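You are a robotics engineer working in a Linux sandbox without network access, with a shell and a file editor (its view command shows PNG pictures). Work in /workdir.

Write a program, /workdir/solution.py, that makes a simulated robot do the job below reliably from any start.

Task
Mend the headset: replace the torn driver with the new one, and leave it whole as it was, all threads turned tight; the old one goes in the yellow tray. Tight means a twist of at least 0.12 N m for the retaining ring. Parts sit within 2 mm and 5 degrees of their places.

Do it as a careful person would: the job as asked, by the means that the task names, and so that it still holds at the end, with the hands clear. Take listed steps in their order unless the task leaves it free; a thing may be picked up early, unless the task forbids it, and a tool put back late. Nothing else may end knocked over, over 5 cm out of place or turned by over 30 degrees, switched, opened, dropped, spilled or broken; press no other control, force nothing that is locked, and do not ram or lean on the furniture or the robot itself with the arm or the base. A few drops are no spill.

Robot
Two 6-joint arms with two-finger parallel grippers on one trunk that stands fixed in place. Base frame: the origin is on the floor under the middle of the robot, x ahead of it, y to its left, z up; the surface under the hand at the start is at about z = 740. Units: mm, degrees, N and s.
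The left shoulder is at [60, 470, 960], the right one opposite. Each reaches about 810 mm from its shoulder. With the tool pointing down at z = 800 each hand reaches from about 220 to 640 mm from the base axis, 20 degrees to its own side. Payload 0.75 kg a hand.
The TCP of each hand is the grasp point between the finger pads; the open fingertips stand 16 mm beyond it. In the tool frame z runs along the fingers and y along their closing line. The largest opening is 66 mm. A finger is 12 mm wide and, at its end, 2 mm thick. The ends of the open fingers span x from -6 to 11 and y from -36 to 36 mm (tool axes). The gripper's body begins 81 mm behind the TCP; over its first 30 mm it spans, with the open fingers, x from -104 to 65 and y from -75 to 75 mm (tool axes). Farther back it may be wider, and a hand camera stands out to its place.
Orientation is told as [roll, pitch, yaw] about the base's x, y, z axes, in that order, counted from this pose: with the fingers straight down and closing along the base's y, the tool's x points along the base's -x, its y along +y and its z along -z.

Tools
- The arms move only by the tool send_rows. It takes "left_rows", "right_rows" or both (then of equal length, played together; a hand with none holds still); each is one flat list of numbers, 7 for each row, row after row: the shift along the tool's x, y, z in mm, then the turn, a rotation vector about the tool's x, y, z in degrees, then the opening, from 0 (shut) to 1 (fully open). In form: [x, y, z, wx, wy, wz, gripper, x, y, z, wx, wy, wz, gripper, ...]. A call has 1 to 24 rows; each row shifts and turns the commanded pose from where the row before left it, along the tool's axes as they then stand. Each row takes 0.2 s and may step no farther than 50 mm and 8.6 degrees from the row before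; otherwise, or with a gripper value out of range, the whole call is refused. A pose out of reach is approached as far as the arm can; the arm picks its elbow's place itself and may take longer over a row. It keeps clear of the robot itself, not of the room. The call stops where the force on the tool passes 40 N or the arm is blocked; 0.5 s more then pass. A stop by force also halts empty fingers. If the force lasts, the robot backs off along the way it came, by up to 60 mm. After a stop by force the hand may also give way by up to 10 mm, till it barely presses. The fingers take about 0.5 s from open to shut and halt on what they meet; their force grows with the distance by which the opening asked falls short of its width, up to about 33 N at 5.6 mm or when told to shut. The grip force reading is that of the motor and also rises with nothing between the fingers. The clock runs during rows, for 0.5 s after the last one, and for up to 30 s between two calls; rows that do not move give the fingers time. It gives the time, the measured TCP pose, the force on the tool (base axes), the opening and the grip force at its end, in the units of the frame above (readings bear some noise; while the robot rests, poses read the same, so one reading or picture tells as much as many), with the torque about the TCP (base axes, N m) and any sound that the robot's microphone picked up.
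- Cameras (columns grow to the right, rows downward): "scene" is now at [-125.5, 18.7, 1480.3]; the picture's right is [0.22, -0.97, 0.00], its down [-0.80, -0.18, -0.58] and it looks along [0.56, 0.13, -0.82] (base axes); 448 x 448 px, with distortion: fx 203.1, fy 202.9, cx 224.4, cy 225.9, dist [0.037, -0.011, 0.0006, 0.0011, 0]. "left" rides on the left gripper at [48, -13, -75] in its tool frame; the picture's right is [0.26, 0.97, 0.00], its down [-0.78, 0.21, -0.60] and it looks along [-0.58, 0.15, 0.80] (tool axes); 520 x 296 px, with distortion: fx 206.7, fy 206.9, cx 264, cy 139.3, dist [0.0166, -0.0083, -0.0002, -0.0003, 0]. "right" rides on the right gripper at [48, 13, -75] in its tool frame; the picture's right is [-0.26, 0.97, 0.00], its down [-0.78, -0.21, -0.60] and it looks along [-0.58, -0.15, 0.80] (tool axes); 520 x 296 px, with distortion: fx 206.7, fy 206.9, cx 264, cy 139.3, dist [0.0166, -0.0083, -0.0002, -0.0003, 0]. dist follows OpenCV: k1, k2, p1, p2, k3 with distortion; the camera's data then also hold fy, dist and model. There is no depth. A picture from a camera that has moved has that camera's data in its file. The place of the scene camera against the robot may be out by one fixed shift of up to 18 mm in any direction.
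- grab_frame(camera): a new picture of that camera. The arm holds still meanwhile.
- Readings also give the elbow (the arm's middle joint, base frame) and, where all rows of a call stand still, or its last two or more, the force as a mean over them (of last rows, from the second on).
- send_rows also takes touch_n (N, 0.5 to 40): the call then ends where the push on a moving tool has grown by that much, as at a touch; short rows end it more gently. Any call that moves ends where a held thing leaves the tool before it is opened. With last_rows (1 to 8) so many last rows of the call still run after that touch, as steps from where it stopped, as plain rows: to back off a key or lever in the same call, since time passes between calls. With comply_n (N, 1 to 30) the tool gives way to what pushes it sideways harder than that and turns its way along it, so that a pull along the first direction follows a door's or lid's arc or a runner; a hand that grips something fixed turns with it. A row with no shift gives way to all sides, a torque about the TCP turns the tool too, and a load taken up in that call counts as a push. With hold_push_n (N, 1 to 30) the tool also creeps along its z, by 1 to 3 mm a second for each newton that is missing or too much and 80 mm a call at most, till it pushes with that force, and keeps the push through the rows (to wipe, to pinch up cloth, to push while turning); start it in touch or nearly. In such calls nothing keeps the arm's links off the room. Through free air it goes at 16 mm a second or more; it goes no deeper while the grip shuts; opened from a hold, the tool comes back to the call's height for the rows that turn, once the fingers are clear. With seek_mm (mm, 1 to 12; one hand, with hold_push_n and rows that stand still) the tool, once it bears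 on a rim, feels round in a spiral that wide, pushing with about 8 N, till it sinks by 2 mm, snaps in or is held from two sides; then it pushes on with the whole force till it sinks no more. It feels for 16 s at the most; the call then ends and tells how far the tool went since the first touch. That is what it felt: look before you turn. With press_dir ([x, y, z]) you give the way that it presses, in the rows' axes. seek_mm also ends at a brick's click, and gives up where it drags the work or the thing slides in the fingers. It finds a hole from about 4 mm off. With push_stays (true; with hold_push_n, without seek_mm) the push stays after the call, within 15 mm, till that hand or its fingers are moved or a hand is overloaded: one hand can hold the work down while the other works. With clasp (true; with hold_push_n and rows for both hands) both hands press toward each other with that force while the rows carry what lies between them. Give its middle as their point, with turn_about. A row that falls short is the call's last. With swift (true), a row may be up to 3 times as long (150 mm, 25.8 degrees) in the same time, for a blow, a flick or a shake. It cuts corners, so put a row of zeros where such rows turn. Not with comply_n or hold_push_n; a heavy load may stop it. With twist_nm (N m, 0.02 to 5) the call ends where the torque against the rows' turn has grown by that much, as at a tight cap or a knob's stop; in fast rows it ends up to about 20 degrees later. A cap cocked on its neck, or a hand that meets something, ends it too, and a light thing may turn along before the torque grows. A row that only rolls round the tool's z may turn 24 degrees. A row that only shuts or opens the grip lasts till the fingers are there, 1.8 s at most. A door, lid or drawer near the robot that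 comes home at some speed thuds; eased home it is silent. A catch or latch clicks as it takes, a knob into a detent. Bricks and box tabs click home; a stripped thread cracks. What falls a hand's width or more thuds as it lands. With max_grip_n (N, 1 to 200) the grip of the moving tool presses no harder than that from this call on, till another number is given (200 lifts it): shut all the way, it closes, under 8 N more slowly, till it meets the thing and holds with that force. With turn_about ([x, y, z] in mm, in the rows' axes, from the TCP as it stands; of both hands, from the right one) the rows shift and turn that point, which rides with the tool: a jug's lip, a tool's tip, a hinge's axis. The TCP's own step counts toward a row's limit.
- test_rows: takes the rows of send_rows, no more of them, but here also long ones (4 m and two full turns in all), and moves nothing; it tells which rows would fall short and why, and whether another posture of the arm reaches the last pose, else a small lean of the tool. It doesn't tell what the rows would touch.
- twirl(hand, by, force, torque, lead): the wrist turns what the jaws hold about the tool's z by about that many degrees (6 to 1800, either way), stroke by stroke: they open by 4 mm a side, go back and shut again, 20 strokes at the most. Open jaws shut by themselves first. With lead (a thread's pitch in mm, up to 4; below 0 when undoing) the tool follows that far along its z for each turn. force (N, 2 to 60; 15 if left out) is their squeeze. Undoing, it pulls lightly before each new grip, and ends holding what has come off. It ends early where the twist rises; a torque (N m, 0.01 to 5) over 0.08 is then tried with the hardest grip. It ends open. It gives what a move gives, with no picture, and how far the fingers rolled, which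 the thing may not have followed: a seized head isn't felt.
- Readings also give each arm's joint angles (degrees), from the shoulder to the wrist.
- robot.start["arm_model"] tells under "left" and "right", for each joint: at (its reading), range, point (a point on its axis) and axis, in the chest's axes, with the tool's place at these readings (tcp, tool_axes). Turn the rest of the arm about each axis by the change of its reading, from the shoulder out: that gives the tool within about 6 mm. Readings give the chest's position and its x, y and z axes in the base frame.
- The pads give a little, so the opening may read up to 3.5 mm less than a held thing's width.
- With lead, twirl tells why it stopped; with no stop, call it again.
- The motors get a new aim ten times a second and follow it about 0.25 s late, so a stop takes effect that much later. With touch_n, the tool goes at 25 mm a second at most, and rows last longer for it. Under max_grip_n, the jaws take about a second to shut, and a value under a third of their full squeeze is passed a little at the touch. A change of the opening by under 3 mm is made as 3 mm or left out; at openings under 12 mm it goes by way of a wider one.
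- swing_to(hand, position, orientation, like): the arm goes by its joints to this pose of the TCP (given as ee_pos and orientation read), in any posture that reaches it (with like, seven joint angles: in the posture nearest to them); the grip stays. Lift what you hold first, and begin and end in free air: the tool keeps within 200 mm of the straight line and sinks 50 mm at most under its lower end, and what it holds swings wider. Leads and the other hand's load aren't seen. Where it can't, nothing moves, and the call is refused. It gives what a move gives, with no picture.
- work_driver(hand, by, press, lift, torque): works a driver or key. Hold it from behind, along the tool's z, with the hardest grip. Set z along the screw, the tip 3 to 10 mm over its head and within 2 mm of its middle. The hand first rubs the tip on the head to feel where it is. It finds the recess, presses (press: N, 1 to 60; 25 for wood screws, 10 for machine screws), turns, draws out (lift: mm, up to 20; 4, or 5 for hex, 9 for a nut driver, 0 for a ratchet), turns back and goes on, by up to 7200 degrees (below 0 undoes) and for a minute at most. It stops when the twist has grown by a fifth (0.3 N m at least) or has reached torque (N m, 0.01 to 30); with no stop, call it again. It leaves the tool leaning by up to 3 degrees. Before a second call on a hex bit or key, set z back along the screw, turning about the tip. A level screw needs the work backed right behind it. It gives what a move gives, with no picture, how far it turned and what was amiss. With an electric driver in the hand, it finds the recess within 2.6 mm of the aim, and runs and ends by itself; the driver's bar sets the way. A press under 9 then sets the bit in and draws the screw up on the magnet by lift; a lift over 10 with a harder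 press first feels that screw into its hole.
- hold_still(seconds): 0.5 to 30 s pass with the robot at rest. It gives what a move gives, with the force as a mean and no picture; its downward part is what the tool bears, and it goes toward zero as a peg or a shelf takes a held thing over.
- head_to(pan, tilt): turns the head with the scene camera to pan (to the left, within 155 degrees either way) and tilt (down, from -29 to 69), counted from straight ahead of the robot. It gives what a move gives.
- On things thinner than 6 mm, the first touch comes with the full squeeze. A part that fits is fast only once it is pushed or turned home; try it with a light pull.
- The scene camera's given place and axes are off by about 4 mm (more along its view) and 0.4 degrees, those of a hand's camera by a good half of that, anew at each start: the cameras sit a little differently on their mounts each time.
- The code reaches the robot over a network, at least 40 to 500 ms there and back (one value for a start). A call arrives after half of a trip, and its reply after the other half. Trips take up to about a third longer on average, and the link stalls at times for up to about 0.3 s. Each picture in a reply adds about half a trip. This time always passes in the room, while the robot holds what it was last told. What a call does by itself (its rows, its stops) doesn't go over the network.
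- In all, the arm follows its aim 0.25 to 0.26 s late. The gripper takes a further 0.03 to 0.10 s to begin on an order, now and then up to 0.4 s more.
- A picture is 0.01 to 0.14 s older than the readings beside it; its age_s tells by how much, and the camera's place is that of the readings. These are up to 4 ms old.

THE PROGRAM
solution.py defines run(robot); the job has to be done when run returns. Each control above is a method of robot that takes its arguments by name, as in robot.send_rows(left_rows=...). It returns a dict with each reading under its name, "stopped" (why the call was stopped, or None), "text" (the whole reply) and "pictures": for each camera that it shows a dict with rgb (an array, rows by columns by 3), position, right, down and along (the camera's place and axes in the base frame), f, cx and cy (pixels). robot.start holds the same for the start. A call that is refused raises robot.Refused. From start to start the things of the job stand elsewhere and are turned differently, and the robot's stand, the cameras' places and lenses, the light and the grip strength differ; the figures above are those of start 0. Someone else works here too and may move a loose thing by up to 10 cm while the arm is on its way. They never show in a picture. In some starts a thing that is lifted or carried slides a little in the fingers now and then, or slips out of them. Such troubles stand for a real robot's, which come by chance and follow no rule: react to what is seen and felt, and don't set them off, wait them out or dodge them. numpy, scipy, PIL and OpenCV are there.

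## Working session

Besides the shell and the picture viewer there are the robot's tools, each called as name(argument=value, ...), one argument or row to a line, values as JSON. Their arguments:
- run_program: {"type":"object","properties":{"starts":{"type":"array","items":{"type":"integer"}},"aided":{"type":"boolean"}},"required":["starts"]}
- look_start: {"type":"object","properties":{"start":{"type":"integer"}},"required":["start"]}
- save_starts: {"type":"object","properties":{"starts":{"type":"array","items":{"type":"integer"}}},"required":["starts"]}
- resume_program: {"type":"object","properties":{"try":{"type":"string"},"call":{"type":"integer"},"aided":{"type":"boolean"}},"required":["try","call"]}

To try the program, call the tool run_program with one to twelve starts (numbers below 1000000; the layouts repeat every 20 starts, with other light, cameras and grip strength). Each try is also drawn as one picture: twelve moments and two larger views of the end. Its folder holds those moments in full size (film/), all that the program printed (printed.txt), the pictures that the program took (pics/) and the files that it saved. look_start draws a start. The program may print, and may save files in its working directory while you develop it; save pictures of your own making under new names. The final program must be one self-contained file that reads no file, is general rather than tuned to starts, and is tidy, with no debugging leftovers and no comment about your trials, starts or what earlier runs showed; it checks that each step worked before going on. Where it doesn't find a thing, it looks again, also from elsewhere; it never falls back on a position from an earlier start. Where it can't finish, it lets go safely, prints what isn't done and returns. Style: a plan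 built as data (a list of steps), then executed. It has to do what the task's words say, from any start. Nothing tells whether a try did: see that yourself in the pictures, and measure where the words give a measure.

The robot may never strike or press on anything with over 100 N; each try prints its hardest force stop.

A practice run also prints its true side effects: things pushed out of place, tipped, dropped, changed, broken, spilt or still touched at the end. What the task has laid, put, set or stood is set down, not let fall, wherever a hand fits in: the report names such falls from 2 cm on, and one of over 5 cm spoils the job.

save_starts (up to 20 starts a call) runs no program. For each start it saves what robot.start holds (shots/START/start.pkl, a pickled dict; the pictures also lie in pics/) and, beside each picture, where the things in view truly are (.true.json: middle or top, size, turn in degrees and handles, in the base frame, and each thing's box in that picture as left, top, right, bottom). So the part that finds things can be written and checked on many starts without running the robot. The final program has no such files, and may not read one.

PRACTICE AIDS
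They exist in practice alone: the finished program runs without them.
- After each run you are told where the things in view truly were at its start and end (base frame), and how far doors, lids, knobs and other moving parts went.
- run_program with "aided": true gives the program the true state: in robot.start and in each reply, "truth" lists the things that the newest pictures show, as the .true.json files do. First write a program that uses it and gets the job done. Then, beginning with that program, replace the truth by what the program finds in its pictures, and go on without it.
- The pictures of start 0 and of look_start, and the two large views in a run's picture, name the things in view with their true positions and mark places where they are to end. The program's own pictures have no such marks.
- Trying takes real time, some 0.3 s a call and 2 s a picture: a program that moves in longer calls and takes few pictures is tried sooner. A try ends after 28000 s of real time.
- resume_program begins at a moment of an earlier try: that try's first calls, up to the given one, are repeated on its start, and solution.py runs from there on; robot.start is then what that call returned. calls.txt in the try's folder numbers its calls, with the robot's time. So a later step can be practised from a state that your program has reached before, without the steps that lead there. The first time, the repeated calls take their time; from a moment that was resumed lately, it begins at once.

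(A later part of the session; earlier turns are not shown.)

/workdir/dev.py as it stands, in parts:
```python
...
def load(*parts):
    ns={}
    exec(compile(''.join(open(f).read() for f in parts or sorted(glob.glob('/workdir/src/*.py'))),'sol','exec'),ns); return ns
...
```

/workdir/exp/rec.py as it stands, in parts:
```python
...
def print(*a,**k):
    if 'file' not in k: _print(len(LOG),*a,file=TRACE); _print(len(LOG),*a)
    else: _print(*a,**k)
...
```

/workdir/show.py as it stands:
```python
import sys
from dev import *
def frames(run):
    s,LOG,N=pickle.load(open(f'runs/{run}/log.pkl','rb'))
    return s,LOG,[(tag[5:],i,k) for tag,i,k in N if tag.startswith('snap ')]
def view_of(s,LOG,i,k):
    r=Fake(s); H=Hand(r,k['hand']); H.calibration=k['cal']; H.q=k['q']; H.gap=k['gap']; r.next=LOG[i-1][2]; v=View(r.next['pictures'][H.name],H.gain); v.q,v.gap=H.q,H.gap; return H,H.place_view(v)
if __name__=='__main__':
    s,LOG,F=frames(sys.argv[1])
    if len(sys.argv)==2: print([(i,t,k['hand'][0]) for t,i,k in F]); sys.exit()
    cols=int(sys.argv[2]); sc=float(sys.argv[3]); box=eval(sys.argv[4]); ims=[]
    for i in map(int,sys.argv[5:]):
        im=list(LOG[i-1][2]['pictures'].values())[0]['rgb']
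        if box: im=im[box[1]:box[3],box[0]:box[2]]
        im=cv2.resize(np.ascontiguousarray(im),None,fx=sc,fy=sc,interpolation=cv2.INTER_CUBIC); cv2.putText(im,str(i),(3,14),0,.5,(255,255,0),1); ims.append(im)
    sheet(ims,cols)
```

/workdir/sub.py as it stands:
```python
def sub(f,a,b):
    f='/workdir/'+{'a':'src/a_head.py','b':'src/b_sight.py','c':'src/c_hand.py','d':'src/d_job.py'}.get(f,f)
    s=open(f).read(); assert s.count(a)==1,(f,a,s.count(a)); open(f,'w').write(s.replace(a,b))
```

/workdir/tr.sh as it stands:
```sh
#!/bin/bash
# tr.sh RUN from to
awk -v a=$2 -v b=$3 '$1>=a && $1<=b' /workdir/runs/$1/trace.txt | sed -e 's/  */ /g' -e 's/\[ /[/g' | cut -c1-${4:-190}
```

run_program(
  starts=[52,41,81,72,102,109,119,103,105,107,113,116],
  aided=true,
)

```text
start 52: the program ran to its end; ended at 486 s after 354 calls; force stops 0; side effects: none; picture: runs/024_start52/film.png
truly, at the start (base frame, mm): studio headset middle [475.0, 87.0, 753.0], turned -79.0 degrees; new driver middle [456.0, 345.0, 754.0], turned 39.0 degrees; good driver middle [422.0, 14.0, 767.0], turned -79.0 degrees; retaining ring middle [398.0, 135.0, 771.0], turned -79.0 degrees; ear pad middle [398.0, 135.0, 777.0], turned -79.0 degrees; retaining ring middle [422.0, 14.0, 771.0], turned -79.0 degrees; ear pad middle [422.0, 14.0, 777.0], turned -79.0 degrees; torn driver middle [398.0, 135.0, 767.0], turned -79.0 degrees; scrap top [445.0, -167.0, 744.0], turned -121.0 degrees; blue spares tray middle [477.0, 306.0, 745.0], turned -86.0 degrees; yellow tray middle [445.0, -167.0, 754.0], turned -121.0 degrees
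truly, at the end (base frame, mm): studio headset middle [477.0, 85.0, 753.0], turned -81.0 degrees; new driver middle [401.0, 135.0, 767.0], turned -43.0 degrees; good driver middle [421.0, 13.0, 767.0], turned -81.0 degrees; retaining ring middle [401.0, 135.0, 771.0], turned -43.0 degrees; ear pad middle [401.0, 135.0, 777.0], turned -78.0 degrees; retaining ring middle [421.0, 13.0, 771.0], turned -81.0 degrees; ear pad middle [421.0, 13.0, 777.0], turned -80.0 degrees; torn driver middle [440.0, -165.0, 752.0], turned -109.0 degrees; scrap top [445.0, -167.0, 744.0], turned -121.0 degrees; blue spares tray middle [477.0, 306.0, 745.0], turned -86.0 degrees; orange plug middle [351.0, -571.0, 746.0], turned 0.0 degrees; yellow tray middle [445.0, -167.0, 754.0], turned -121.0 degrees; orange plug middle [391.0, -571.0, 746.0], turned 0.0 degrees; red plug middle [465.0, -571.0, 746.0], turned 0.0 degrees; yellow plug middle [499.0, -571.0, 746.0], turned 0.0 degrees; yellow plug middle [539.0, -571.0, 746.0], turned 0.0 degrees
1 done: find the headset and the trays
15 done: calibrate the working arm
29 done: calibrate the helping arm
67 done: pull off the ear pad
100 done: unscrew the retaining ring
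138 done: take out the torn driver
172 done: put the torn driver in the yellow tray
226 done: seat the new driver
298 done: screw the retaining ring tight
350 done: press the ear pad on
354 done: take the hands away
354 the headset is mended

start 41: the program ran to its end; ended at 525 s after 365 calls; force stops 0; side effects: none; picture: runs/024_start41/film.png
truly, at the start (base frame, mm): studio headset middle [506.0, -45.0, 753.0], turned -98.0 degrees; new driver middle [469.0, 218.0, 754.0], turned -112.0 degrees; good driver middle [431.0, -98.0, 767.0], turned -98.0 degrees; retaining ring middle [448.0, 25.0, 771.0], turned -98.0 degrees; ear pad middle [448.0, 25.0, 777.0], turned -98.0 degrees; retaining ring middle [431.0, -98.0, 771.0], turned -98.0 degrees; ear pad middle [431.0, -98.0, 777.0], turned -98.0 degrees; torn driver middle [448.0, 25.0, 767.0], turned -98.0 degrees; scrap top [523.0, -299.0, 744.0], turned -110.0 degrees; blue spares tray middle [469.0, 218.0, 745.0], turned -112.0 degrees; yellow tray middle [523.0, -299.0, 754.0], turned -110.0 degrees
truly, at the end (base frame, mm): studio headset middle [506.0, -43.0, 753.0], turned -96.0 degrees; new driver middle [446.0, 27.0, 767.0], turned 169.0 degrees; good driver middle [433.0, -97.0, 767.0], turned -96.0 degrees; retaining ring middle [446.0, 26.0, 771.0], turned -59.0 degrees; ear pad middle [446.0, 26.0, 777.0], turned -100.0 degrees; retaining ring middle [433.0, -97.0, 771.0], turned -96.0 degrees; ear pad middle [433.0, -97.0, 777.0], turned -96.0 degrees; torn driver middle [522.0, -297.0, 752.0], turned -119.0 degrees; scrap top [523.0, -299.0, 744.0], turned -110.0 degrees; blue spares tray middle [469.0, 218.0, 745.0], turned -112.0 degrees; yellow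 tray middle [523.0, -299.0, 754.0], turned -110.0 degrees; orange plug middle [351.0, -671.0, 746.0], turned 0.0 degrees; orange plug middle [391.0, -671.0, 746.0], turned 0.0 degrees; red plug middle [425.0, -671.0, 746.0], turned 0.0 degrees; red plug middle [465.0, -671.0, 746.0], turned 0.0 degrees; yellow plug middle [499.0, -671.0, 746.0], turned 0.0 degrees
1 done: find the headset and the trays
16 done: calibrate the working arm
29 done: calibrate the helping arm
66 done: pull off the ear pad
109 done: unscrew the retaining ring
142 done: take out the torn driver
182 done: put the torn driver in the yellow tray
239 done: seat the new driver
312 done: screw the retaining ring tight
361 done: press the ear pad on
365 done: take the hands away
365 the headset is mended

start 81: the program ran to its end; ended at 651 s after 403 calls; force stops 0; side effects: none; picture: runs/024_start81/film.png
truly, at the start (base frame, mm): studio headset middle [506.0, -46.0, 753.0], turned -98.0 degrees; new driver middle [469.0, 218.0, 754.0], turned -112.0 degrees; good driver middle [431.0, -98.0, 767.0], turned -98.0 degrees; retaining ring middle [448.0, 25.0, 771.0], turned -98.0 degrees; ear pad middle [448.0, 25.0, 777.0], turned -98.0 degrees; retaining ring middle [431.0, -98.0, 771.0], turned -98.0 degrees; ear pad middle [431.0, -98.0, 777.0], turned -98.0 degrees; torn driver middle [448.0, 25.0, 767.0], turned -98.0 degrees; scrap top [523.0, -299.0, 744.0], turned -110.0 degrees; yellow tray middle [523.0, -299.0, 754.0], turned -110.0 degrees; blue spares tray middle [469.0, 218.0, 745.0], turned -112.0 degrees
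truly, at the end (base frame, mm): studio headset middle [504.0, -49.0, 753.0], turned -99.0 degrees; new driver middle [447.0, 23.0, 767.0], turned 164.0 degrees; good driver middle [429.0, -100.0, 767.0], turned -98.0 degrees; retaining ring middle [448.0, 23.0, 771.0], turned -61.0 degrees; ear pad middle [448.0, 23.0, 777.0], turned -103.0 degrees; retaining ring middle [429.0, -100.0, 771.0], turned -99.0 degrees; ear pad middle [429.0, -100.0, 777.0], turned -99.0 degrees; torn driver middle [521.0, -297.0, 752.0], turned -121.0 degrees; scrap top [523.0, -299.0, 744.0], turned -110.0 degrees; blue spares tray middle [468.0, 219.0, 745.0], turned -112.0 degrees; yellow tray middle [523.0, -299.0, 754.0], turned -110.0 degrees; orange plug middle [351.0, -671.0, 746.0], turned 0.0 degrees; orange plug middle [391.0, -671.0, 746.0], turned 0.0 degrees; red plug middle [425.0, -671.0, 746.0], turned 0.0 degrees; red plug middle [465.0, -671.0, 746.0], turned 0.0 degrees; yellow plug middle [499.0, -671.0, 746.0], turned 0.0 degrees
1 done: find the headset and the trays
15 done: calibrate the working arm
28 done: calibrate the helping arm
65 done: pull off the ear pad
103 done: unscrew the retaining ring
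144 done: take out the torn driver
186 done: put the torn driver in the yellow tray
248 done: seat the new driver
329 done: screw the retaining ring tight
399 done: press the ear pad on
403 done: take the hands away
403 the headset is mended

start 72: the program ran to its end; ended at 598 s after 350 calls; force stops 0; side effects: none; picture: runs/024_start72/film.png
truly, at the start (base frame, mm): studio headset middle [475.0, 87.0, 753.0], turned -79.0 degrees; new driver middle [456.0, 345.0, 754.0], turned 39.0 degrees; good driver middle [422.0, 14.0, 767.0], turned -79.0 degrees; retaining ring middle [398.0, 135.0, 771.0], turned -79.0 degrees; ear pad middle [398.0, 135.0, 777.0], turned -79.0 degrees; retaining ring middle [422.0, 14.0, 771.0], turned -79.0 degrees; ear pad middle [422.0, 14.0, 777.0], turned -79.0 degrees; torn driver middle [398.0, 135.0, 767.0], turned -79.0 degrees; scrap top [445.0, -167.0, 744.0], turned -121.0 degrees; yellow tray middle [445.0, -167.0, 754.0], turned -121.0 degrees; blue spares tray middle [477.0, 306.0, 745.0], turned -86.0 degrees
truly, at the end (base frame, mm): studio headset middle [475.0, 87.0, 753.0], turned -79.0 degrees; new driver middle [397.0, 135.0, 767.0], turned -40.0 degrees; good driver middle [421.0, 13.0, 767.0], turned -79.0 degrees; retaining ring middle [398.0, 135.0, 771.0], turned -40.0 degrees; ear pad middle [398.0, 135.0, 777.0], turned -80.0 degrees; retaining ring middle [421.0, 13.0, 771.0], turned -79.0 degrees; ear pad middle [421.0, 13.0, 777.0], turned -79.0 degrees; torn driver middle [442.0, -164.0, 752.0], turned -109.0 degrees; scrap top [445.0, -167.0, 744.0], turned -121.0 degrees; blue spares tray middle [477.0, 306.0, 745.0], turned -86.0 degrees; orange plug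 middle [351.0, -571.0, 746.0], turned 0.0 degrees; yellow tray middle [445.0, -167.0, 754.0], turned -121.0 degrees; orange plug middle [391.0, -571.0, 746.0], turned 0.0 degrees; red plug middle [425.0, -571.0, 746.0], turned 0.0 degrees; red plug middle [465.0, -571.0, 746.0], turned 0.0 degrees; yellow plug middle [499.0, -571.0, 746.0], turned 0.0 degrees
1 done: find the headset and the trays
14 done: calibrate the working arm
26 done: calibrate the helping arm
61 done: pull off the ear pad
94 done: unscrew the retaining ring
128 done: take out the torn driver
165 done: put the torn driver in the yellow tray
229 done: seat the new driver
303 done: screw the retaining ring tight
346 done: press the ear pad on
350 done: take the hands away
350 the headset is mended

start 102: the program ran to its end; ended at 433 s after 323 calls; force stops 0; side effects: none; picture: runs/024_start102/film.png
truly, at the start (base frame, mm): studio headset middle [395.0, 36.0, 753.0], turned -90.0 degrees; new driver middle [352.0, 286.0, 754.0], turned 146.0 degrees; good driver middle [328.0, -26.0, 767.0], turned -90.0 degrees; retaining ring middle [328.0, 98.0, 771.0], turned -90.0 degrees; ear pad middle [328.0, 98.0, 777.0], turned -90.0 degrees; retaining ring middle [328.0, -26.0, 771.0], turned -90.0 degrees; ear pad middle [328.0, -26.0, 777.0], turned -90.0 degrees; torn driver middle [328.0, 98.0, 767.0], turned -90.0 degrees; scrap top [351.0, -171.0, 744.0], turned -80.0 degrees; yellow tray middle [351.0, -171.0, 754.0], turned -80.0 degrees; blue spares tray middle [325.0, 324.0, 745.0], turned -78.0 degrees; headset leaflet middle [674.0, 117.0, 873.0], turned -100.0 degrees
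truly, at the end (base frame, mm): studio headset middle [393.0, 36.0, 753.0], turned -89.0 degrees; new driver middle [325.0, 96.0, 767.0], turned 67.0 degrees; good driver middle [327.0, -28.0, 767.0], turned -89.0 degrees; retaining ring middle [325.0, 96.0, 771.0], turned -66.0 degrees; ear pad middle [325.0, 96.0, 777.0], turned -91.0 degrees; retaining ring middle [327.0, -28.0, 771.0], turned -89.0 degrees; ear pad middle [327.0, -28.0, 777.0], turned -89.0 degrees; torn driver middle [350.0, -171.0, 752.0], turned -79.0 degrees; scrap top [352.0, -171.0, 744.0], turned -80.0 degrees; blue spares tray middle [325.0, 324.0, 745.0], turned -78.0 degrees; yellow tray middle [352.0, -171.0, 754.0], turned -80.0 degrees; red plug middle [275.0, -571.0, 746.0], turned 0.0 degrees; orange plug middle [241.0, -571.0, 746.0], turned 0.0 degrees; red plug middle [315.0, -571.0, 746.0], turned 0.0 degrees; orange plug middle [201.0, -571.0, 746.0], turned 0.0 degrees; yellow plug middle [349.0, -571.0, 746.0], turned 0.0 degrees
1 done: find the headset and the trays
15 done: calibrate the working arm
27 done: calibrate the helping arm
59 done: pull off the ear pad
90 done: unscrew the retaining ring
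118 done: take out the torn driver
160 done: put the torn driver in the yellow tray
213 done: seat the new driver
277 done: screw the retaining ring tight
319 done: press the ear pad on
323 done: take the hands away
323 the headset is mended

start 109: the program ran to its end; ended at 445 s after 334 calls; force stops 0; side effects: none; picture: runs/024_start109/film.png
truly, at the start (base frame, mm): studio headset middle [383.0, 47.0, 753.0], turned -94.0 degrees; new driver middle [326.0, 229.0, 754.0], turned -174.0 degrees; good driver middle [313.0, -11.0, 767.0], turned -94.0 degrees; retaining ring middle [320.0, 113.0, 771.0], turned -94.0 degrees; ear pad middle [320.0, 113.0, 777.0], turned -94.0 degrees; retaining ring middle [313.0, -11.0, 771.0], turned -94.0 degrees; ear pad middle [313.0, -11.0, 777.0], turned -94.0 degrees; torn driver middle [320.0, 113.0, 767.0], turned -94.0 degrees; scrap top [335.0, -222.0, 744.0], turned -92.0 degrees; yellow tray middle [335.0, -222.0, 754.0], turned -92.0 degrees; blue spares tray middle [294.0, 260.0, 745.0], turned -96.0 degrees; headset leaflet middle [660.0, -20.0, 873.0], turned -84.0 degrees
truly, at the end (base frame, mm): studio headset middle [381.0, 47.0, 753.0], turned -93.0 degrees; new driver middle [318.0, 112.0, 767.0], turned 104.0 degrees; good driver middle [311.0, -11.0, 767.0], turned -93.0 degrees; retaining ring middle [318.0, 112.0, 771.0], turned -65.0 degrees; ear pad middle [318.0, 112.0, 777.0], turned -95.0 degrees; retaining ring middle [311.0, -11.0, 771.0], turned -93.0 degrees; ear pad middle [311.0, -11.0, 777.0], turned -93.0 degrees; torn driver middle [333.0, -222.0, 752.0], turned -93.0 degrees; scrap top [335.0, -222.0, 744.0], turned -92.0 degrees; blue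 spares tray middle [294.0, 260.0, 745.0], turned -96.0 degrees; yellow tray middle [335.0, -222.0, 754.0], turned -92.0 degrees; red plug middle [275.0, -621.0, 746.0], turned 0.0 degrees; orange plug middle [241.0, -621.0, 746.0], turned 0.0 degrees; red plug middle [315.0, -621.0, 746.0], turned 0.0 degrees; yellow plug middle [349.0, -621.0, 746.0], turned 0.0 degrees; orange plug middle [201.0, -621.0, 746.0], turned 0.0 degrees
1 done: find the headset and the trays
15 done: calibrate the working arm
28 done: calibrate the helping arm
62 done: pull off the ear pad
94 done: unscrew the retaining ring
125 done: take out the torn driver
163 done: put the torn driver in the yellow tray
217 done: seat the new driver
284 done: screw the retaining ring tight
330 done: press the ear pad on
334 done: take the hands away
334 the headset is mended

start 119: the program ran to its end; ended at 502 s after 330 calls; force stops 0; side effects: none; picture: runs/024_start119/film.png
truly, at the start (base frame, mm): studio headset middle [404.0, 65.0, 753.0], turned -99.0 degrees; new driver middle [350.0, 330.0, 754.0], turned -53.0 degrees; good driver middle [329.0, 13.0, 767.0], turned -99.0 degrees; retaining ring middle [347.0, 136.0, 771.0], turned -99.0 degrees; ear pad middle [347.0, 136.0, 777.0], turned -99.0 degrees; retaining ring middle [329.0, 13.0, 771.0], turned -99.0 degrees; ear pad middle [329.0, 13.0, 777.0], turned -99.0 degrees; torn driver middle [347.0, 136.0, 767.0], turned -99.0 degrees; scrap top [413.0, -169.0, 744.0], turned -75.0 degrees; blue spares tray middle [374.0, 295.0, 745.0], turned -82.0 degrees; yellow tray middle [413.0, -169.0, 754.0], turned -75.0 degrees; headset leaflet middle [657.0, 108.0, 873.0], turned -87.0 degrees
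truly, at the end (base frame, mm): studio headset middle [404.0, 65.0, 753.0], turned -98.0 degrees; new driver middle [347.0, 136.0, 767.0], turned -134.0 degrees; good driver middle [329.0, 13.0, 767.0], turned -98.0 degrees; retaining ring middle [347.0, 136.0, 771.0], turned -75.0 degrees; ear pad middle [347.0, 136.0, 777.0], turned -100.0 degrees; retaining ring middle [329.0, 13.0, 771.0], turned -98.0 degrees; ear pad middle [329.0, 13.0, 777.0], turned -98.0 degrees; torn driver middle [413.0, -167.0, 752.0], turned -82.0 degrees; scrap top [413.0, -169.0, 744.0], turned -75.0 degrees; blue spares tray middle [374.0, 295.0, 745.0], turned -82.0 degrees; orange plug middle [291.0, -571.0, 746.0], turned 0.0 degrees; orange plug middle [251.0, -571.0, 746.0], turned 0.0 degrees; red plug middle [325.0, -571.0, 746.0], turned 0.0 degrees; yellow tray middle [413.0, -169.0, 754.0], turned -75.0 degrees; red plug middle [365.0, -571.0, 746.0], turned 0.0 degrees; yellow plug middle [399.0, -571.0, 746.0], turned 0.0 degrees
1 done: find the headset and the trays
15 done: calibrate the working arm
29 done: calibrate the helping arm
67 done: pull off the ear pad
98 done: unscrew the retaining ring
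127 done: take out the torn driver
166 done: put the torn driver in the yellow tray
217 done: seat the new driver
282 done: screw the retaining ring tight
326 done: press the ear pad on
330 done: take the hands away
330 the headset is mended

start 103: the program ran to its end; ended at 428 s after 328 calls; force stops 0; side effects: none; picture: runs/024_start103/film.png
truly, at the start (base frame, mm): studio headset middle [413.0, 36.0, 753.0], turned -94.0 degrees; new driver middle [424.0, 265.0, 754.0], turned -78.0 degrees; good driver middle [342.0, -21.0, 767.0], turned -94.0 degrees; retaining ring middle [350.0, 102.0, 771.0], turned -94.0 degrees; ear pad middle [350.0, 102.0, 777.0], turned -94.0 degrees; retaining ring middle [342.0, -21.0, 771.0], turned -94.0 degrees; ear pad middle [342.0, -21.0, 777.0], turned -94.0 degrees; torn driver middle [350.0, 102.0, 767.0], turned -94.0 degrees; scrap top [392.0, -200.0, 744.0], turned -97.0 degrees; blue spares tray middle [424.0, 265.0, 745.0], turned -78.0 degrees; yellow tray middle [392.0, -200.0, 754.0], turned -97.0 degrees; headset leaflet middle [734.0, 50.0, 873.0], turned -77.0 degrees
truly, at the end (base frame, mm): studio headset middle [412.0, 36.0, 753.0], turned -94.0 degrees; new driver middle [349.0, 103.0, 767.0], turned -158.0 degrees; good driver middle [342.0, -21.0, 767.0], turned -93.0 degrees; retaining ring middle [349.0, 102.0, 771.0], turned -56.0 degrees; ear pad middle [349.0, 102.0, 777.0], turned -97.0 degrees; retaining ring middle [342.0, -21.0, 771.0], turned -94.0 degrees; ear pad middle [342.0, -21.0, 777.0], turned -94.0 degrees; torn driver middle [390.0, -199.0, 752.0], turned -98.0 degrees; scrap top [392.0, -200.0, 744.0], turned -97.0 degrees; blue spares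 tray middle [424.0, 265.0, 745.0], turned -78.0 degrees; yellow tray middle [392.0, -200.0, 754.0], turned -97.0 degrees; orange plug middle [301.0, -621.0, 746.0], turned 0.0 degrees; orange plug middle [341.0, -621.0, 746.0], turned 0.0 degrees; red plug middle [375.0, -621.0, 746.0], turned 0.0 degrees; red plug middle [415.0, -621.0, 746.0], turned 0.0 degrees; yellow plug middle [449.0, -621.0, 746.0], turned 0.0 degrees
1 done: find the headset and the trays
14 done: calibrate the working arm
26 done: calibrate the helping arm
59 done: pull off the ear pad
92 done: unscrew the retaining ring
128 done: take out the torn driver
166 done: put the torn driver in the yellow tray
215 done: seat the new driver
279 done: screw the retaining ring tight
324 done: press the ear pad on
328 done: take the hands away
328 the headset is mended

start 105: the program ran to its end; ended at 444 s after 341 calls; force stops 0; side effects: none; picture: runs/024_start105/film.png
truly, at the start (base frame, mm): studio headset middle [409.0, 80.0, 753.0], turned -79.0 degrees; new driver middle [447.0, 275.0, 754.0], turned -62.0 degrees; good driver middle [355.0, 7.0, 767.0], turned -79.0 degrees; retaining ring middle [332.0, 129.0, 771.0], turned -79.0 degrees; ear pad middle [332.0, 129.0, 777.0], turned -79.0 degrees; retaining ring middle [355.0, 7.0, 771.0], turned -79.0 degrees; ear pad middle [355.0, 7.0, 777.0], turned -79.0 degrees; torn driver middle [332.0, 129.0, 767.0], turned -79.0 degrees; scrap top [441.0, -148.0, 744.0], turned -91.0 degrees; yellow tray middle [441.0, -148.0, 754.0], turned -91.0 degrees; blue spares tray middle [465.0, 301.0, 745.0], turned -110.0 degrees; headset leaflet middle [708.0, 86.0, 873.0], turned -73.0 degrees
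truly, at the end (base frame, mm): studio headset middle [408.0, 79.0, 753.0], turned -79.0 degrees; new driver middle [331.0, 128.0, 767.0], turned -140.0 degrees; good driver middle [354.0, 6.0, 767.0], turned -79.0 degrees; retaining ring middle [331.0, 128.0, 771.0], turned -41.0 degrees; ear pad middle [331.0, 128.0, 777.0], turned -81.0 degrees; retaining ring middle [354.0, 6.0, 771.0], turned -79.0 degrees; ear pad middle [354.0, 6.0, 777.0], turned -79.0 degrees; torn driver middle [440.0, -148.0, 752.0], turned -78.0 degrees; scrap top [441.0, -148.0, 744.0], turned -91.0 degrees; blue spares tray middle [465.0, 301.0, 745.0], turned -110.0 degrees; orange plug middle [301.0, -571.0, 746.0], turned 0.0 degrees; orange plug middle [341.0, -571.0, 746.0], turned 0.0 degrees; red plug middle [375.0, -571.0, 746.0], turned 0.0 degrees; yellow tray middle [441.0, -148.0, 754.0], turned -91.0 degrees; red plug middle [415.0, -571.0, 746.0], turned 0.0 degrees; yellow plug middle [489.0, -571.0, 746.0], turned 0.0 degrees
1 done: find the headset and the trays
15 done: calibrate the working arm
28 done: calibrate the helping arm
63 done: pull off the ear pad
98 done: unscrew the retaining ring
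128 done: take out the torn driver
173 done: put the torn driver in the yellow tray
224 done: seat the new driver
284 done: screw the retaining ring tight
337 done: press the ear pad on
341 done: take the hands away
341 the headset is mended

start 107: the program ran to its end; ended at 474 s after 348 calls; force stops 0; side effects: none; picture: runs/024_start107/film.png
truly, at the start (base frame, mm): studio headset middle [505.0, 54.0, 753.0], turned -103.0 degrees; new driver middle [471.0, 306.0, 754.0], turned 7.0 degrees; good driver middle [426.0, 9.0, 767.0], turned -103.0 degrees; retaining ring middle [454.0, 130.0, 771.0], turned -103.0 degrees; ear pad middle [454.0, 130.0, 777.0], turned -103.0 degrees; retaining ring middle [426.0, 9.0, 771.0], turned -103.0 degrees; ear pad middle [426.0, 9.0, 777.0], turned -103.0 degrees; torn driver middle [454.0, 130.0, 767.0], turned -103.0 degrees; scrap top [502.0, -183.0, 744.0], turned -67.0 degrees; yellow tray middle [502.0, -183.0, 754.0], turned -67.0 degrees; blue spares tray middle [446.0, 296.0, 745.0], turned -96.0 degrees
truly, at the end (base frame, mm): studio headset middle [505.0, 54.0, 753.0], turned -103.0 degrees; new driver middle [454.0, 129.0, 767.0], turned -73.0 degrees; good driver middle [426.0, 9.0, 767.0], turned -103.0 degrees; retaining ring middle [453.0, 129.0, 771.0], turned -66.0 degrees; ear pad middle [453.0, 129.0, 777.0], turned -105.0 degrees; retaining ring middle [426.0, 9.0, 771.0], turned -103.0 degrees; ear pad middle [426.0, 9.0, 777.0], turned -103.0 degrees; torn driver middle [501.0, -180.0, 752.0], turned -79.0 degrees; scrap top [502.0, -183.0, 744.0], turned -67.0 degrees; blue spares tray middle [445.0, 295.0, 745.0], turned -96.0 degrees; orange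 plug middle [351.0, -571.0, 746.0], turned 0.0 degrees; orange plug middle [391.0, -571.0, 746.0], turned 0.0 degrees; red plug middle [425.0, -571.0, 746.0], turned 0.0 degrees; yellow tray middle [502.0, -183.0, 754.0], turned -67.0 degrees; red plug middle [465.0, -571.0, 746.0], turned 0.0 degrees; yellow plug middle [499.0, -571.0, 746.0], turned 0.0 degrees
1 done: find the headset and the trays
15 done: calibrate the working arm
27 done: calibrate the helping arm
64 done: pull off the ear pad
99 done: unscrew the retaining ring
136 done: take out the torn driver
168 done: put the torn driver in the yellow tray
222 done: seat the new driver
291 done: screw the retaining ring tight
344 done: press the ear pad on
348 done: take the hands away
348 the headset is mended

start 113: the program ran to its end; ended at 517 s after 364 calls; force stops 0; side effects: none; picture: runs/024_start113/film.png
truly, at the start (base frame, mm): studio headset middle [426.0, 77.0, 753.0], turned -84.0 degrees; new driver middle [481.0, 341.0, 754.0], turned -178.0 degrees; good driver middle [365.0, 9.0, 767.0], turned -84.0 degrees; retaining ring middle [353.0, 132.0, 771.0], turned -84.0 degrees; ear pad middle [353.0, 132.0, 777.0], turned -84.0 degrees; retaining ring middle [365.0, 9.0, 771.0], turned -84.0 degrees; ear pad middle [365.0, 9.0, 777.0], turned -84.0 degrees; torn driver middle [353.0, 132.0, 767.0], turned -84.0 degrees; scrap top [485.0, -168.0, 744.0], turned -95.0 degrees; yellow tray middle [485.0, -168.0, 754.0], turned -95.0 degrees
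truly, at the end (base frame, mm): studio headset middle [426.0, 76.0, 753.0], turned -86.0 degrees; new driver middle [355.0, 133.0, 767.0], turned 100.0 degrees; good driver middle [364.0, 9.0, 767.0], turned -86.0 degrees; retaining ring middle [355.0, 133.0, 771.0], turned -62.0 degrees; ear pad middle [355.0, 133.0, 777.0], turned -85.0 degrees; retaining ring middle [364.0, 9.0, 771.0], turned -86.0 degrees; ear pad middle [364.0, 9.0, 777.0], turned -86.0 degrees; torn driver middle [484.0, -168.0, 752.0], turned -91.0 degrees; scrap top [485.0, -168.0, 744.0], turned -95.0 degrees; blue spares tray middle [512.0, 313.0, 745.0], turned -75.0 degrees; orange plug middle [351.0, -571.0, 746.0], turned 0.0 degrees; orange plug middle [391.0, -571.0, 746.0], turned 0.0 degrees; red plug middle [425.0, -571.0, 746.0], turned 0.0 degrees; yellow tray middle [485.0, -168.0, 754.0], turned -95.0 degrees; red plug middle [465.0, -571.0, 746.0], turned 0.0 degrees; yellow plug middle [499.0, -571.0, 746.0], turned 0.0 degrees
1 done: find the headset and the trays
16 done: calibrate the working arm
30 done: calibrate the helping arm
63 done: pull off the ear pad
96 done: unscrew the retaining ring
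109 trouble (take out the torn driver): there is no room to put down the torn driver
154 done: take out the torn driver
186 done: put the torn driver in the yellow tray
239 done: seat the new driver
312 done: screw the retaining ring tight
360 done: press the ear pad on
364 done: take the hands away
364 the headset is mended

start 116: the program ran to its end; ended at 533 s after 343 calls; force stops 0; side effects: none; picture: runs/024_start116/film.png
truly, at the start (base frame, mm): studio headset middle [420.0, 104.0, 753.0], turned -78.0 degrees; new driver middle [411.0, 359.0, 754.0], turned -172.0 degrees; good driver middle [367.0, 29.0, 767.0], turned -78.0 degrees; retaining ring middle [342.0, 151.0, 771.0], turned -78.0 degrees; ear pad middle [342.0, 151.0, 777.0], turned -78.0 degrees; retaining ring middle [367.0, 29.0, 771.0], turned -78.0 degrees; ear pad middle [367.0, 29.0, 777.0], turned -78.0 degrees; torn driver middle [342.0, 151.0, 767.0], turned -78.0 degrees; scrap top [478.0, -126.0, 744.0], turned -72.0 degrees; blue spares tray middle [410.0, 390.0, 745.0], turned -115.0 degrees; yellow tray middle [478.0, -126.0, 754.0], turned -72.0 degrees; headset leaflet middle [758.0, 107.0, 873.0], turned -107.0 degrees
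truly, at the end (base frame, mm): studio headset middle [421.0, 102.0, 753.0], turned -79.0 degrees; new driver middle [343.0, 150.0, 767.0], turned 106.0 degrees; good driver middle [366.0, 28.0, 767.0], turned -79.0 degrees; retaining ring middle [344.0, 150.0, 771.0], turned -57.0 degrees; ear pad middle [344.0, 150.0, 777.0], turned -80.0 degrees; retaining ring middle [366.0, 28.0, 771.0], turned -79.0 degrees; ear pad middle [366.0, 28.0, 777.0], turned -80.0 degrees; torn driver middle [475.0, -126.0, 752.0], turned -59.0 degrees; scrap top [478.0, -126.0, 744.0], turned -72.0 degrees; blue spares tray middle [410.0, 390.0, 745.0], turned -115.0 degrees; orange plug middle [301.0, -521.0, 746.0], turned 0.0 degrees; orange plug middle [341.0, -521.0, 746.0], turned 0.0 degrees; red plug middle [375.0, -521.0, 746.0], turned 0.0 degrees; red plug middle [415.0, -521.0, 746.0], turned 0.0 degrees; yellow plug middle [449.0, -521.0, 746.0], turned 0.0 degrees; yellow plug middle [489.0, -521.0, 746.0], turned 0.0 degrees
1 done: find the headset and the trays
14 done: calibrate the working arm
26 done: calibrate the helping arm
59 done: pull off the ear pad
92 done: unscrew the retaining ring
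124 done: take out the torn driver
156 done: put the torn driver in the yellow tray
210 done: seat the new driver
293 done: screw the retaining ring tight
339 done: press the ear pad on
343 done: take the hands away
343 the headset is mended
```

```bash
cd /workdir && ./tr.sh 024_start113 96 135; cat tbare.py; cat spots.py; cat tq.py
```

```text
96 move l to [469. 423. 779.] err [3.4 -0.2 2.2]
96 done: unscrew the retaining ring
97 move r to [372. 39. 815.] err [-0.7 -0.5 -2.1]
98 move r to [375. 9. 843.] err [0.3 -1.1 -0.9]
99 move r to [280. -350. 930.] err [3.4 -1.2 -1.5]
100 move l to [474. 423. 830.] err [2.8 0.4 1.1]
101 move l to [250. 40. 955.] err [-2.5 1.4 0.6]
103 look l [248. 40.8 955.7] new[481,341,754]/-178/0 reta[468,420,747]/135/0 ear[367,312,753]/-85/0 torn[353,132,767]/-86/0
104 move l to [250. -40. 955.] err [-0.7 2.1 0.8]
106 look l [249.6 -38.7 955.8] new[481,341,754]/-178/0 reta[468,420,747]/135/0 ear[367,312,753]/-85/0 torn[353,132,767]/-86/0
107 move l to [300. 136. 955.] err [0.5 1.1 3.8]
109 look l [300.2 137.4 958.6] new[481,341,754]/-178/0 reta[468,420,747]/135/0 ear[367,312,753]/-85/0 torn[353,132,767]/-86/0
109 trouble (take out the torn driver): there is no room to put down the torn driver
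110 move l to [250. 40. 955.] err [-1.7 2. 0.7]
112 look l [248.9 41.2 956. ] new[481,341,754]/-178/0 reta[468,420,747]/135/0 ear[367,312,753]/-85/0 torn[353,132,767]/-86/0
113 move l to [250. -40. 955.] err [1.7 1.4 0.8]
116 look l [252.2 -39.5 956.6] new[481,341,754]/-178/0 reta[468,420,747]/135/0 ear[367,312,753]/-85/0 torn[353,132,767]/-86/0
117 move l to [300. 136. 955.] err [2.2 1.5 3.2]
119 look l [301.7 138.2 958. ] new[481,341,754]/-178/0 reta[468,420,747]/135/0 ear[367,312,753]/-85/0 torn[353,132,767]/-86/0
119 spot [320. -75. 740.] cup [356.1 135.73 0. ]
120 move l to [356. 136. 830.] err [-0.2 0.6 3.6]
123 look l [356.4 135.2 832.5] new[481,341,754]/-178/0 reta[468,420,747]/135/0 ear[367,312,753]/-85/0 torn[353,132,767]/-86/0
123 sight cup_face 184 0.97 [355.52 135.33 765. ] [-0.1 0.4]
124 move l to [359. 135. 807.] err [-1.6 2.7 2.2]
129 settle 5 calls, err [-0.77 0.88 -0.79]
130 move l to [359. 135. 787.] err [-0.6 0.7 -1.2]
135 settle 5 calls, err [0.35 -0.4 0.65]
from dev import *
from show import frames,view_of
import sys
ims=[]
for a in sys.argv[1:]:
    run,i=a.split(':'); i=int(i)
    s,LOG,F=frames(run)
    k=[k for t,j,k in F if j==i][0]; H,v=view_of(s,LOG,i,k)
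    m=Map(v,TABLE); b=m.bare()
    im=np.ascontiguousarray(LOG[i-1][2]['pictures'][H.name]['rgb']).copy()
    uv=v.project(m.points[::4,::4][b[::4,::4]])
    for u in uv: cv2.circle(im,(int(u[0]),int(u[1])),1,(0,255,0),-1)
    ims+= [np.ascontiguousarray(LOG[i-1][2]['pictures'][H.name]['rgb']),im]
sheet(ims,2)
import sys,re,glob,numpy as np
for f in sorted(sum([glob.glob(f'runs/{p}*/trace.txt') for p in sys.argv[1:]],[])):
    on=False;looks=[]
    for l in open(f):
        if 'done: unscrew' in l: on=True
        if on and ' look ' in l: looks.append(l.split()[0])
        m=re.search(r'spot \[\s*(\S+)\s+(\S+)\s+\S+\s*\] cup \[\s*(\S+)\s+(\S+)',l)
        if m and on:
            x,y,cx,cy=map(float,m.groups()); print(f.split('/')[1],looks,(x,y),'cup',(round(cx),round(cy)),'reach',round(np.hypot(x-60,y-470)),round(np.hypot(x-60,y+470))); break
import sys,re,glob
for f in sorted(glob.glob(f'runs/{sys.argv[1]}*/trace.txt')):
    out=[];tot=0;last=None
    for l in open(f):
        m=re.search(r'roll (-\d+) yaw (\S+) l p \[\s*(\S+)\s+(\S+)\s+(\S+)\s*\].*Tz (\S+)',l)
        if m: tot-=int(m[1]); out.append(f'{tot}:{int(round(float(m[6])*100))}'); z=m[5]
        if 'gap 0' in l and out and out[-1]!='|': out.append('|')
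        m=re.search(r'seated retaining ring \((.*), np.float64\((.*)\)\)',l)
        if m: out.append('up %.2f'%float(m[2])); tot=0
    print(f.split('/')[1],*out)
```

```bash
cd /workdir && python3 tbare.py 024_start113:103 024_start113:106 024_start113:109 024_start113:116 && python3 spots.py 024 && python3 tq.py 024
```

```text
024_start102 ['97'] (250.0, 35.0) cup (327, 92) reach 475 540
024_start103 ['99', '102', '105'] (280.0, 20.0) cup (363, 112) reach 501 537
024_start105 ['105'] (265.0, 35.0) cup (326, 122) reach 481 545
024_start107 ['106', '109'] (325.0, 0.0) cup (455, 135) reach 540 540
024_start109 ['101', '104'] (230.0, 55.0) cup (313, 115) reach 448 552
024_start113 ['103', '106', '109', '112', '116', '119'] (320.0, -75.0) cup (356, 136) reach 604 473
024_start116 ['99'] (280.0, -20.0) cup (344, 149) reach 537 501
024_start119 ['105'] (245.0, 45.0) cup (351, 130) reach 464 547
024_start41 ['116', '120'] (325.0, 0.0) cup (451, 31) reach 540 540
024_start52 ['107', '110'] (325.0, 0.0) cup (396, 147) reach 540 540
024_start72 ['101', '104'] (325.0, 0.0) cup (396, 147) reach 540 540
024_start81 ['110', '113'] (325.0, 0.0) cup (451, 30) reach 540 540
024_start102 18:12 36:7 54:17 68:15 85:12 103:15 110:13 | 128:9 146:8 164:12 182:22 194:29 201:80 up 0.02 |
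024_start103 18:12 36:12 54:15 70:11 88:11 106:14 110:5 | 128:17 142:13 159:21 170:28 177:30 181:42 183:38 185:58 up 0.51 |
024_start105 18:14 36:12 54:12 72:9 90:12 108:13 110:8 | 128:8 146:16 163:25 173:25 182:47 184:86 up 0.21 |
024_start107 18:10 36:5 54:9 72:12 89:14 105:9 111:11 | 129:12 145:9 163:21 173:28 178:36 180:33 182:37 184:43 186:81 up 0.08 |
024_start109 18:7 36:12 52:15 68:14 85:17 101:19 109:19 | 123:14 141:13 159:11 177:25 187:34 190:30 197:73 up 0.92 |
024_start113 18:10 36:8 54:7 72:8 90:15 105:16 110:7 | 128:18 141:15 156:15 171:14 186:26 192:36 194:35 196:35 198:28 202:82 up 0.25 |
024_start116 18:11 36:14 53:7 71:11 89:18 102:16 110:13 | 127:14 143:23 152:21 163:19 175:19 187:34 189:36 191:36 193:40 195:39 197:40 199:40 201:67 up 0.07 |
024_start119 18:10 36:8 54:7 72:14 88:12 105:10 110:8 | 128:13 144:6 162:9 180:16 192:35 194:29 197:73 up 0.57 |
024_start41 18:8 36:12 53:13 70:9 88:14 106:10 111:13 | 129:11 147:10 165:25 174:31 179:34 181:34 183:37 185:41 187:48 189:57 up 0.25 |
024_start52 18:17 36:16 54:14 72:11 90:14 108:7 110:11 | 128:13 146:20 162:21 177:36 180:38 182:39 184:66 up 0.17 |
024_start72 18:13 36:14 54:10 72:10 90:17 105:14 110:16 | 126:16 140:16 154:16 169:29 175:34 177:27 186:58 up 0.09 |
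024_start81 18:10 36:10 54:13 72:10 90:12 108:12 111:13 | 128:9 146:8 164:22 174:29 178:29 183:37 185:39 187:37 189:59 up 0.53 |
```

View /workdir/v/a.png

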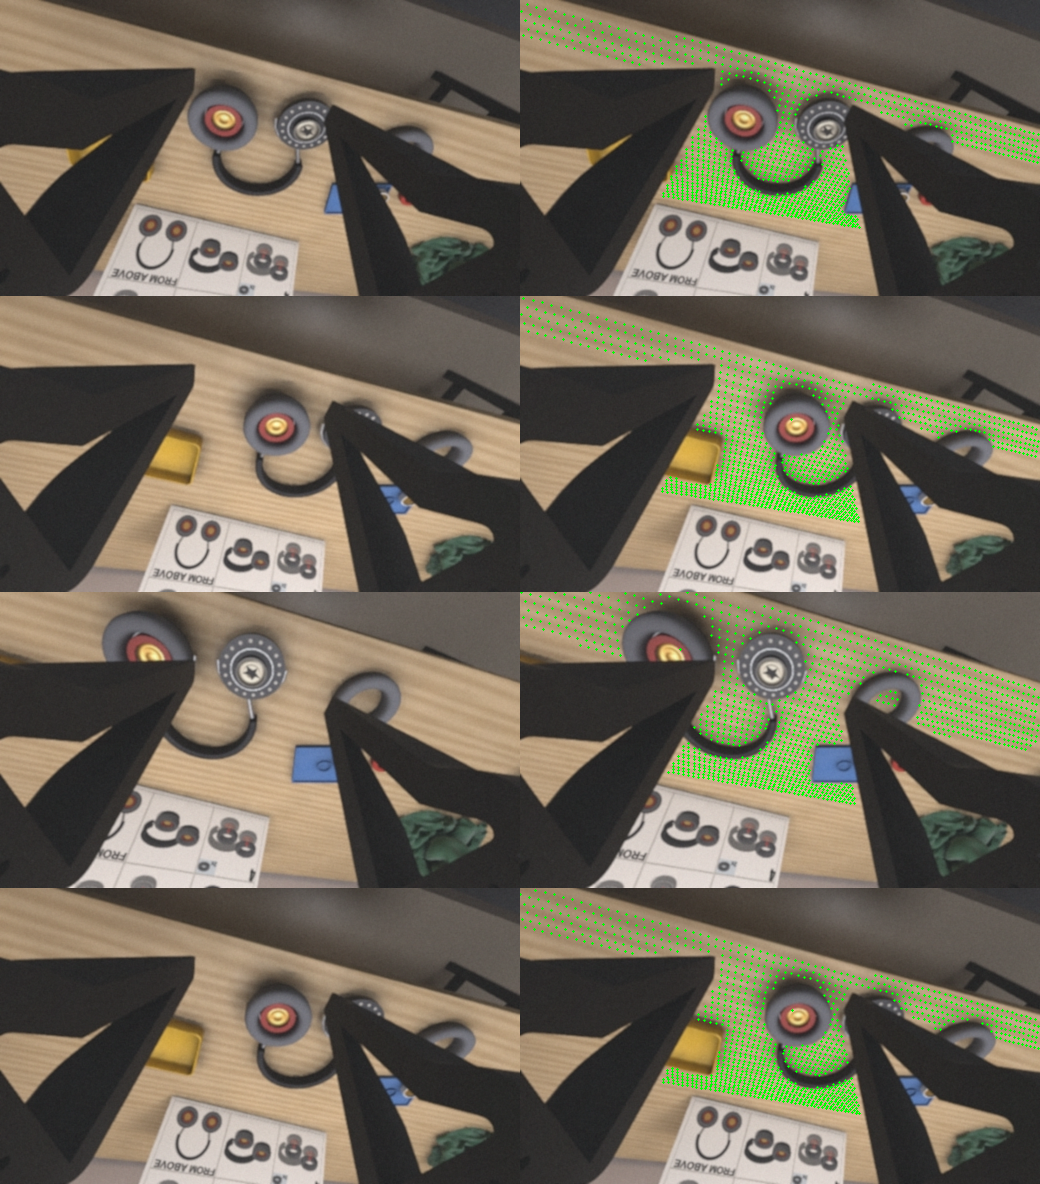

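```bash
cd /workdir && python3 - <<'E'
from sub import sub
sub('d',"""        stands = [(270, beside + 170), (270, beside + 300)]
        for x, y in [(250, 40), (250, -40), (300, beside)] if for_helper else stands:
""","""        stands = [(270, beside + 170), (270, beside + 300)]
        if for_helper:
            stands = [(250, 40), (250, -40), (330, -30), (300, beside)]
        for x, y in stands:
""")
E
ls v | head -50; python3 - <<'E'
import pickle,cv2,numpy as np
s,LOG,N=pickle.load(open('/workdir/runs/024_start113/log.pkl','rb'))
im=np.ascontiguousarray(LOG[102][2]['pictures']['left']['rgb'])
sc=np.ascontiguousarray(s['pictures']['scene']['rgb'])
cv2.imwrite('/workdir/v/a.png',cv2.resize(sc[40:240,120:340],None,fx=4,fy=4,interpolation=cv2.INTER_CUBIC)[...,::-1])
E
```

```text
D.pkl
a.png
b.png
```

View /workdir/v/a.png

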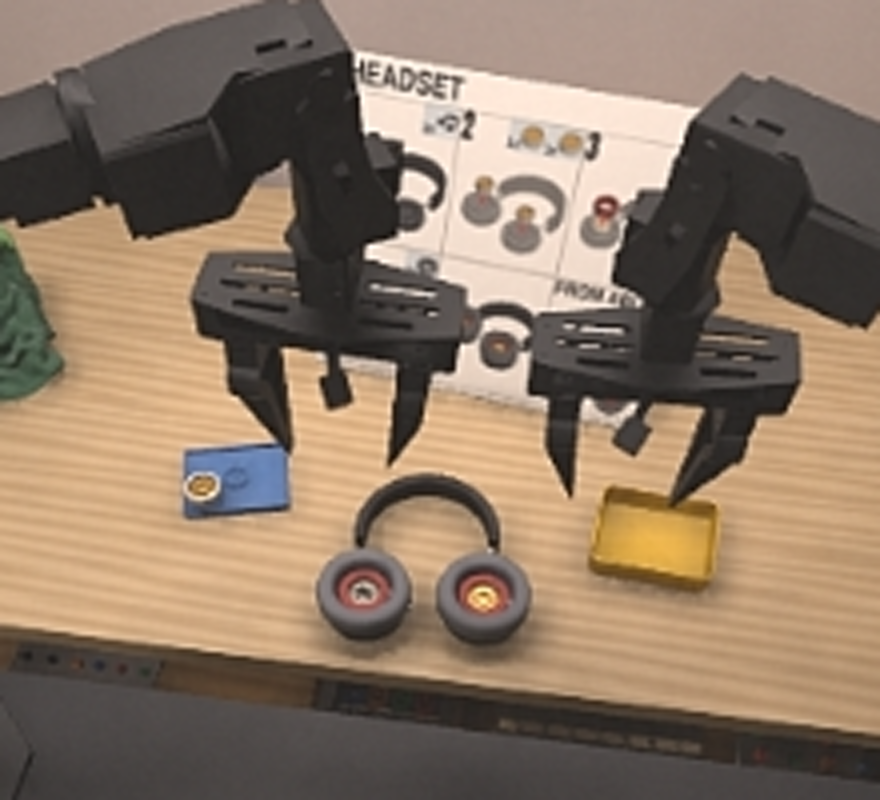

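```bash
cd /workdir && ./tr.sh 024_start107 168 222 | grep -E "look|sight" | cut -c1-150; cat sv.py
```

```text
168 look r [512.3 -180.2 831.1] new[471,306,754]/7/0 reta[339,276,747]/115/0 ear[456,441,753]/-103/0 torn[501,-180,752]/-79/0
168 sight torn_driver 60 0.83 [511.48 -179.35 760.43] [-0.1 -0.8]
172 look l [271.6 305.4 956.9] new[471,306,754]/7/0 reta[339,276,747]/115/0 ear[456,441,753]/-103/0 torn[501,-180,752]/-79/0
175 look r [434.2 -0.7 842.4] new[471,306,754]/7/0 reta[339,276,747]/115/0 ear[456,441,753]/-103/0 torn[501,-180,752]/-79/0
175 sight closed_cup 97 0.94 [438.18 8.63 779.67] [0.4 -0.9]
185 look l [454.3 134.2 829.4] new[471,306,754]/7/0 reta[339,276,747]/115/0 ear[456,441,753]/-103/0 torn[501,-180,752]/-79/0
185 sight cup_face 185 0.95 [453.69 134.29 764.9 ] [0. 0.4]
188 look l [458. 297.2 832.2] new[471,306,754]/7/0 reta[339,276,747]/115/0 ear[456,441,753]/-103/0 torn[501,-180,752]/-79/0
188 sight new_driver 126 0.89 [470.27 310.11 763.07] [-0.6 0.5]
191 look l [473.5 310.7 831.5] new[471,306,754]/7/0 reta[339,276,747]/115/0 ear[456,441,753]/-103/0 torn[501,-180,752]/-79/0
191 sight new_driver 127 0.9 [469.92 310.47 763.24] [-0.7 1. ]
195 look l [470.7 313.8 786.4] new[471,306,754]/7/0 reta[339,276,747]/115/0 ear[456,441,753]/-103/0 torn[501,-180,752]/-79/0
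195 sight new_driver 137 0.98 [470.36 310.58 763.1 ] [-0.4 0.6]
205 look l [455.6 133.8 796.5] new[453,129,778]/-72/2 reta[339,276,747]/115/0 ear[456,441,753]/-103/0 torn[501,-180,752]/-79/0
205 sight new_driver 78 0.74 [453.5 133.81 787.17] [0.6 -0.3]
205 sight cup_face 107 0.95 [453.93 134.47 764.98] [0. 0.5]
213 look l [456.4 134.9 794.6] new[453,130,776]/-73/1 reta[339,276,747]/115/0 ear[456,441,753]/-103/0 torn[501,-180,752]/-79/0
213 sight new_driver 78 0.74 [454.3 134.87 785.23] [-0.1 -0.2]
213 sight cup_face 113 0.96 [454.3 134.23 764.93] [0.1 0.5]
222 look l [456.9 134. 830.1] new[453,130,767]/-73/0 reta[339,276,747]/115/0 ear[456,441,753]/-103/0 torn[501,-180,752]/-79/0
222 sight cup_face 184 0.96 [453.72 134.38 764.77] [0. 0.4]
222 sight new_driver 140 0.99 [453.51 134.74 775.52] [-0.8 0.4]
# sv.py RUN cols scale box idx... : looks with their sightings drawn
from dev import *
from show import frames,view_of
import sys
s,LOG,F=frames(sys.argv[1]); N=pickle.load(open(f'runs/{sys.argv[1]}/log.pkl','rb'))[2]
ims=[]
for i in map(int,sys.argv[5:]):
    k=[k for t,j,k in F if j==i][0]; H,v=view_of(s,LOG,i,k)
    last={k['shape']:k for t,j,k in N if t=='sight' and k['index']==i and k['shape']!='open_fingers_shape'}
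    S=[Sighting(v,globals()[n],k['centre'],k['axes']) for n,k in last.items()]
    im=draw(v,S,int(sys.argv[3]),eval(sys.argv[4])).copy(); cv2.putText(im,str(i),(3,14),0,.5,(255,255,0),1); ims.append(im)
sheet(ims,int(sys.argv[2]))
```

```bash
cd /workdir && python3 - <<'E'
import pickle,cv2,numpy as np
s,LOG,N=pickle.load(open('/workdir/runs/024_start107/log.pkl','rb'))
ims=[]
for i in (185,195,222):
    im=np.ascontiguousarray(LOG[i-1][2]['pictures']['left']['rgb'])
    ims.append(cv2.resize(im[20:220,170:370],None,fx=2,fy=2,interpolation=cv2.INTER_CUBIC))
cv2.imwrite('/workdir/v/a.png',np.hstack(ims)[...,::-1])
for t in LOG[221][2]['truth']: print(t)
E
```

```text
{'name': 'studio headset', 'centre': [505.0, 54.0, 753.0], 'size': [225.0, 222.0, 26.0], 'yaw': -103.0, 'tilt': 0, 'foot_top_z': [740.0, 767.0]}
{'name': 'new driver', 'centre': [453.0, 130.0, 767.0], 'size': [40.0, 40.0, 16.0], 'yaw': -73.0, 'tilt': 0, 'foot_top_z': [758.0, 775.0]}
{'name': 'good driver', 'centre': [426.0, 8.0, 767.0], 'size': [40.0, 40.0, 16.0], 'yaw': -103.0, 'tilt': 0, 'foot_top_z': [758.0, 775.0]}
{'name': 'retaining ring', 'centre': [339.0, 276.0, 747.0], 'size': [52.0, 52.0, 14.0], 'yaw': 115.0, 'tilt': 0, 'foot_top_z': [740.0, 754.0]}
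{'name': 'ear pad', 'centre': [456.0, 441.0, 753.0], 'size': [98.0, 98.0, 26.0], 'yaw': -103.0, 'tilt': 0, 'foot_top_z': [740.0, 766.0]}
{'name': 'retaining ring', 'centre': [426.0, 8.0, 771.0], 'size': [52.0, 52.0, 14.0], 'yaw': -103.0, 'tilt': 0, 'foot_top_z': [765.0, 778.0]}
{'name': 'ear pad', 'centre': [426.0, 8.0, 777.0], 'size': [98.0, 98.0, 26.0], 'yaw': -103.0, 'tilt': 0, 'foot_top_z': [764.0, 790.0]}
{'name': 'torn driver', 'centre': [501.0, -180.0, 752.0], 'size': [40.0, 40.0, 16.0], 'yaw': -79.0, 'tilt': 0, 'foot_top_z': [744.0, 760.0]}
{'name': 'scrap', 'top': [502.0, -183.0, 744.0], 'size': [124.0, 104.0], 'yaw': -67.0}
{'name': 'blue spares tray', 'centre': [445.0, 295.0, 745.0], 'size': [120.0, 100.0, 11.0], 'yaw': -96.0, 'tilt': 0, 'foot_top_z': [740.0, 751.0]}
{'name': 'yellow tray', 'centre': [502.0, -183.0, 754.0], 'size': [130.0, 110.0, 28.0], 'yaw': -67.0, 'tilt': 0, 'foot_top_z': [740.0, 768.0]}
{'name': 'headset leaflet', 'centre': [812.0, 88.0, 873.0], 'size': [420.0, 193.0, 265.0], 'yaw': -72.0, 'tilt': 0, 'foot_top_z': [740.0, 1005.0]}
```

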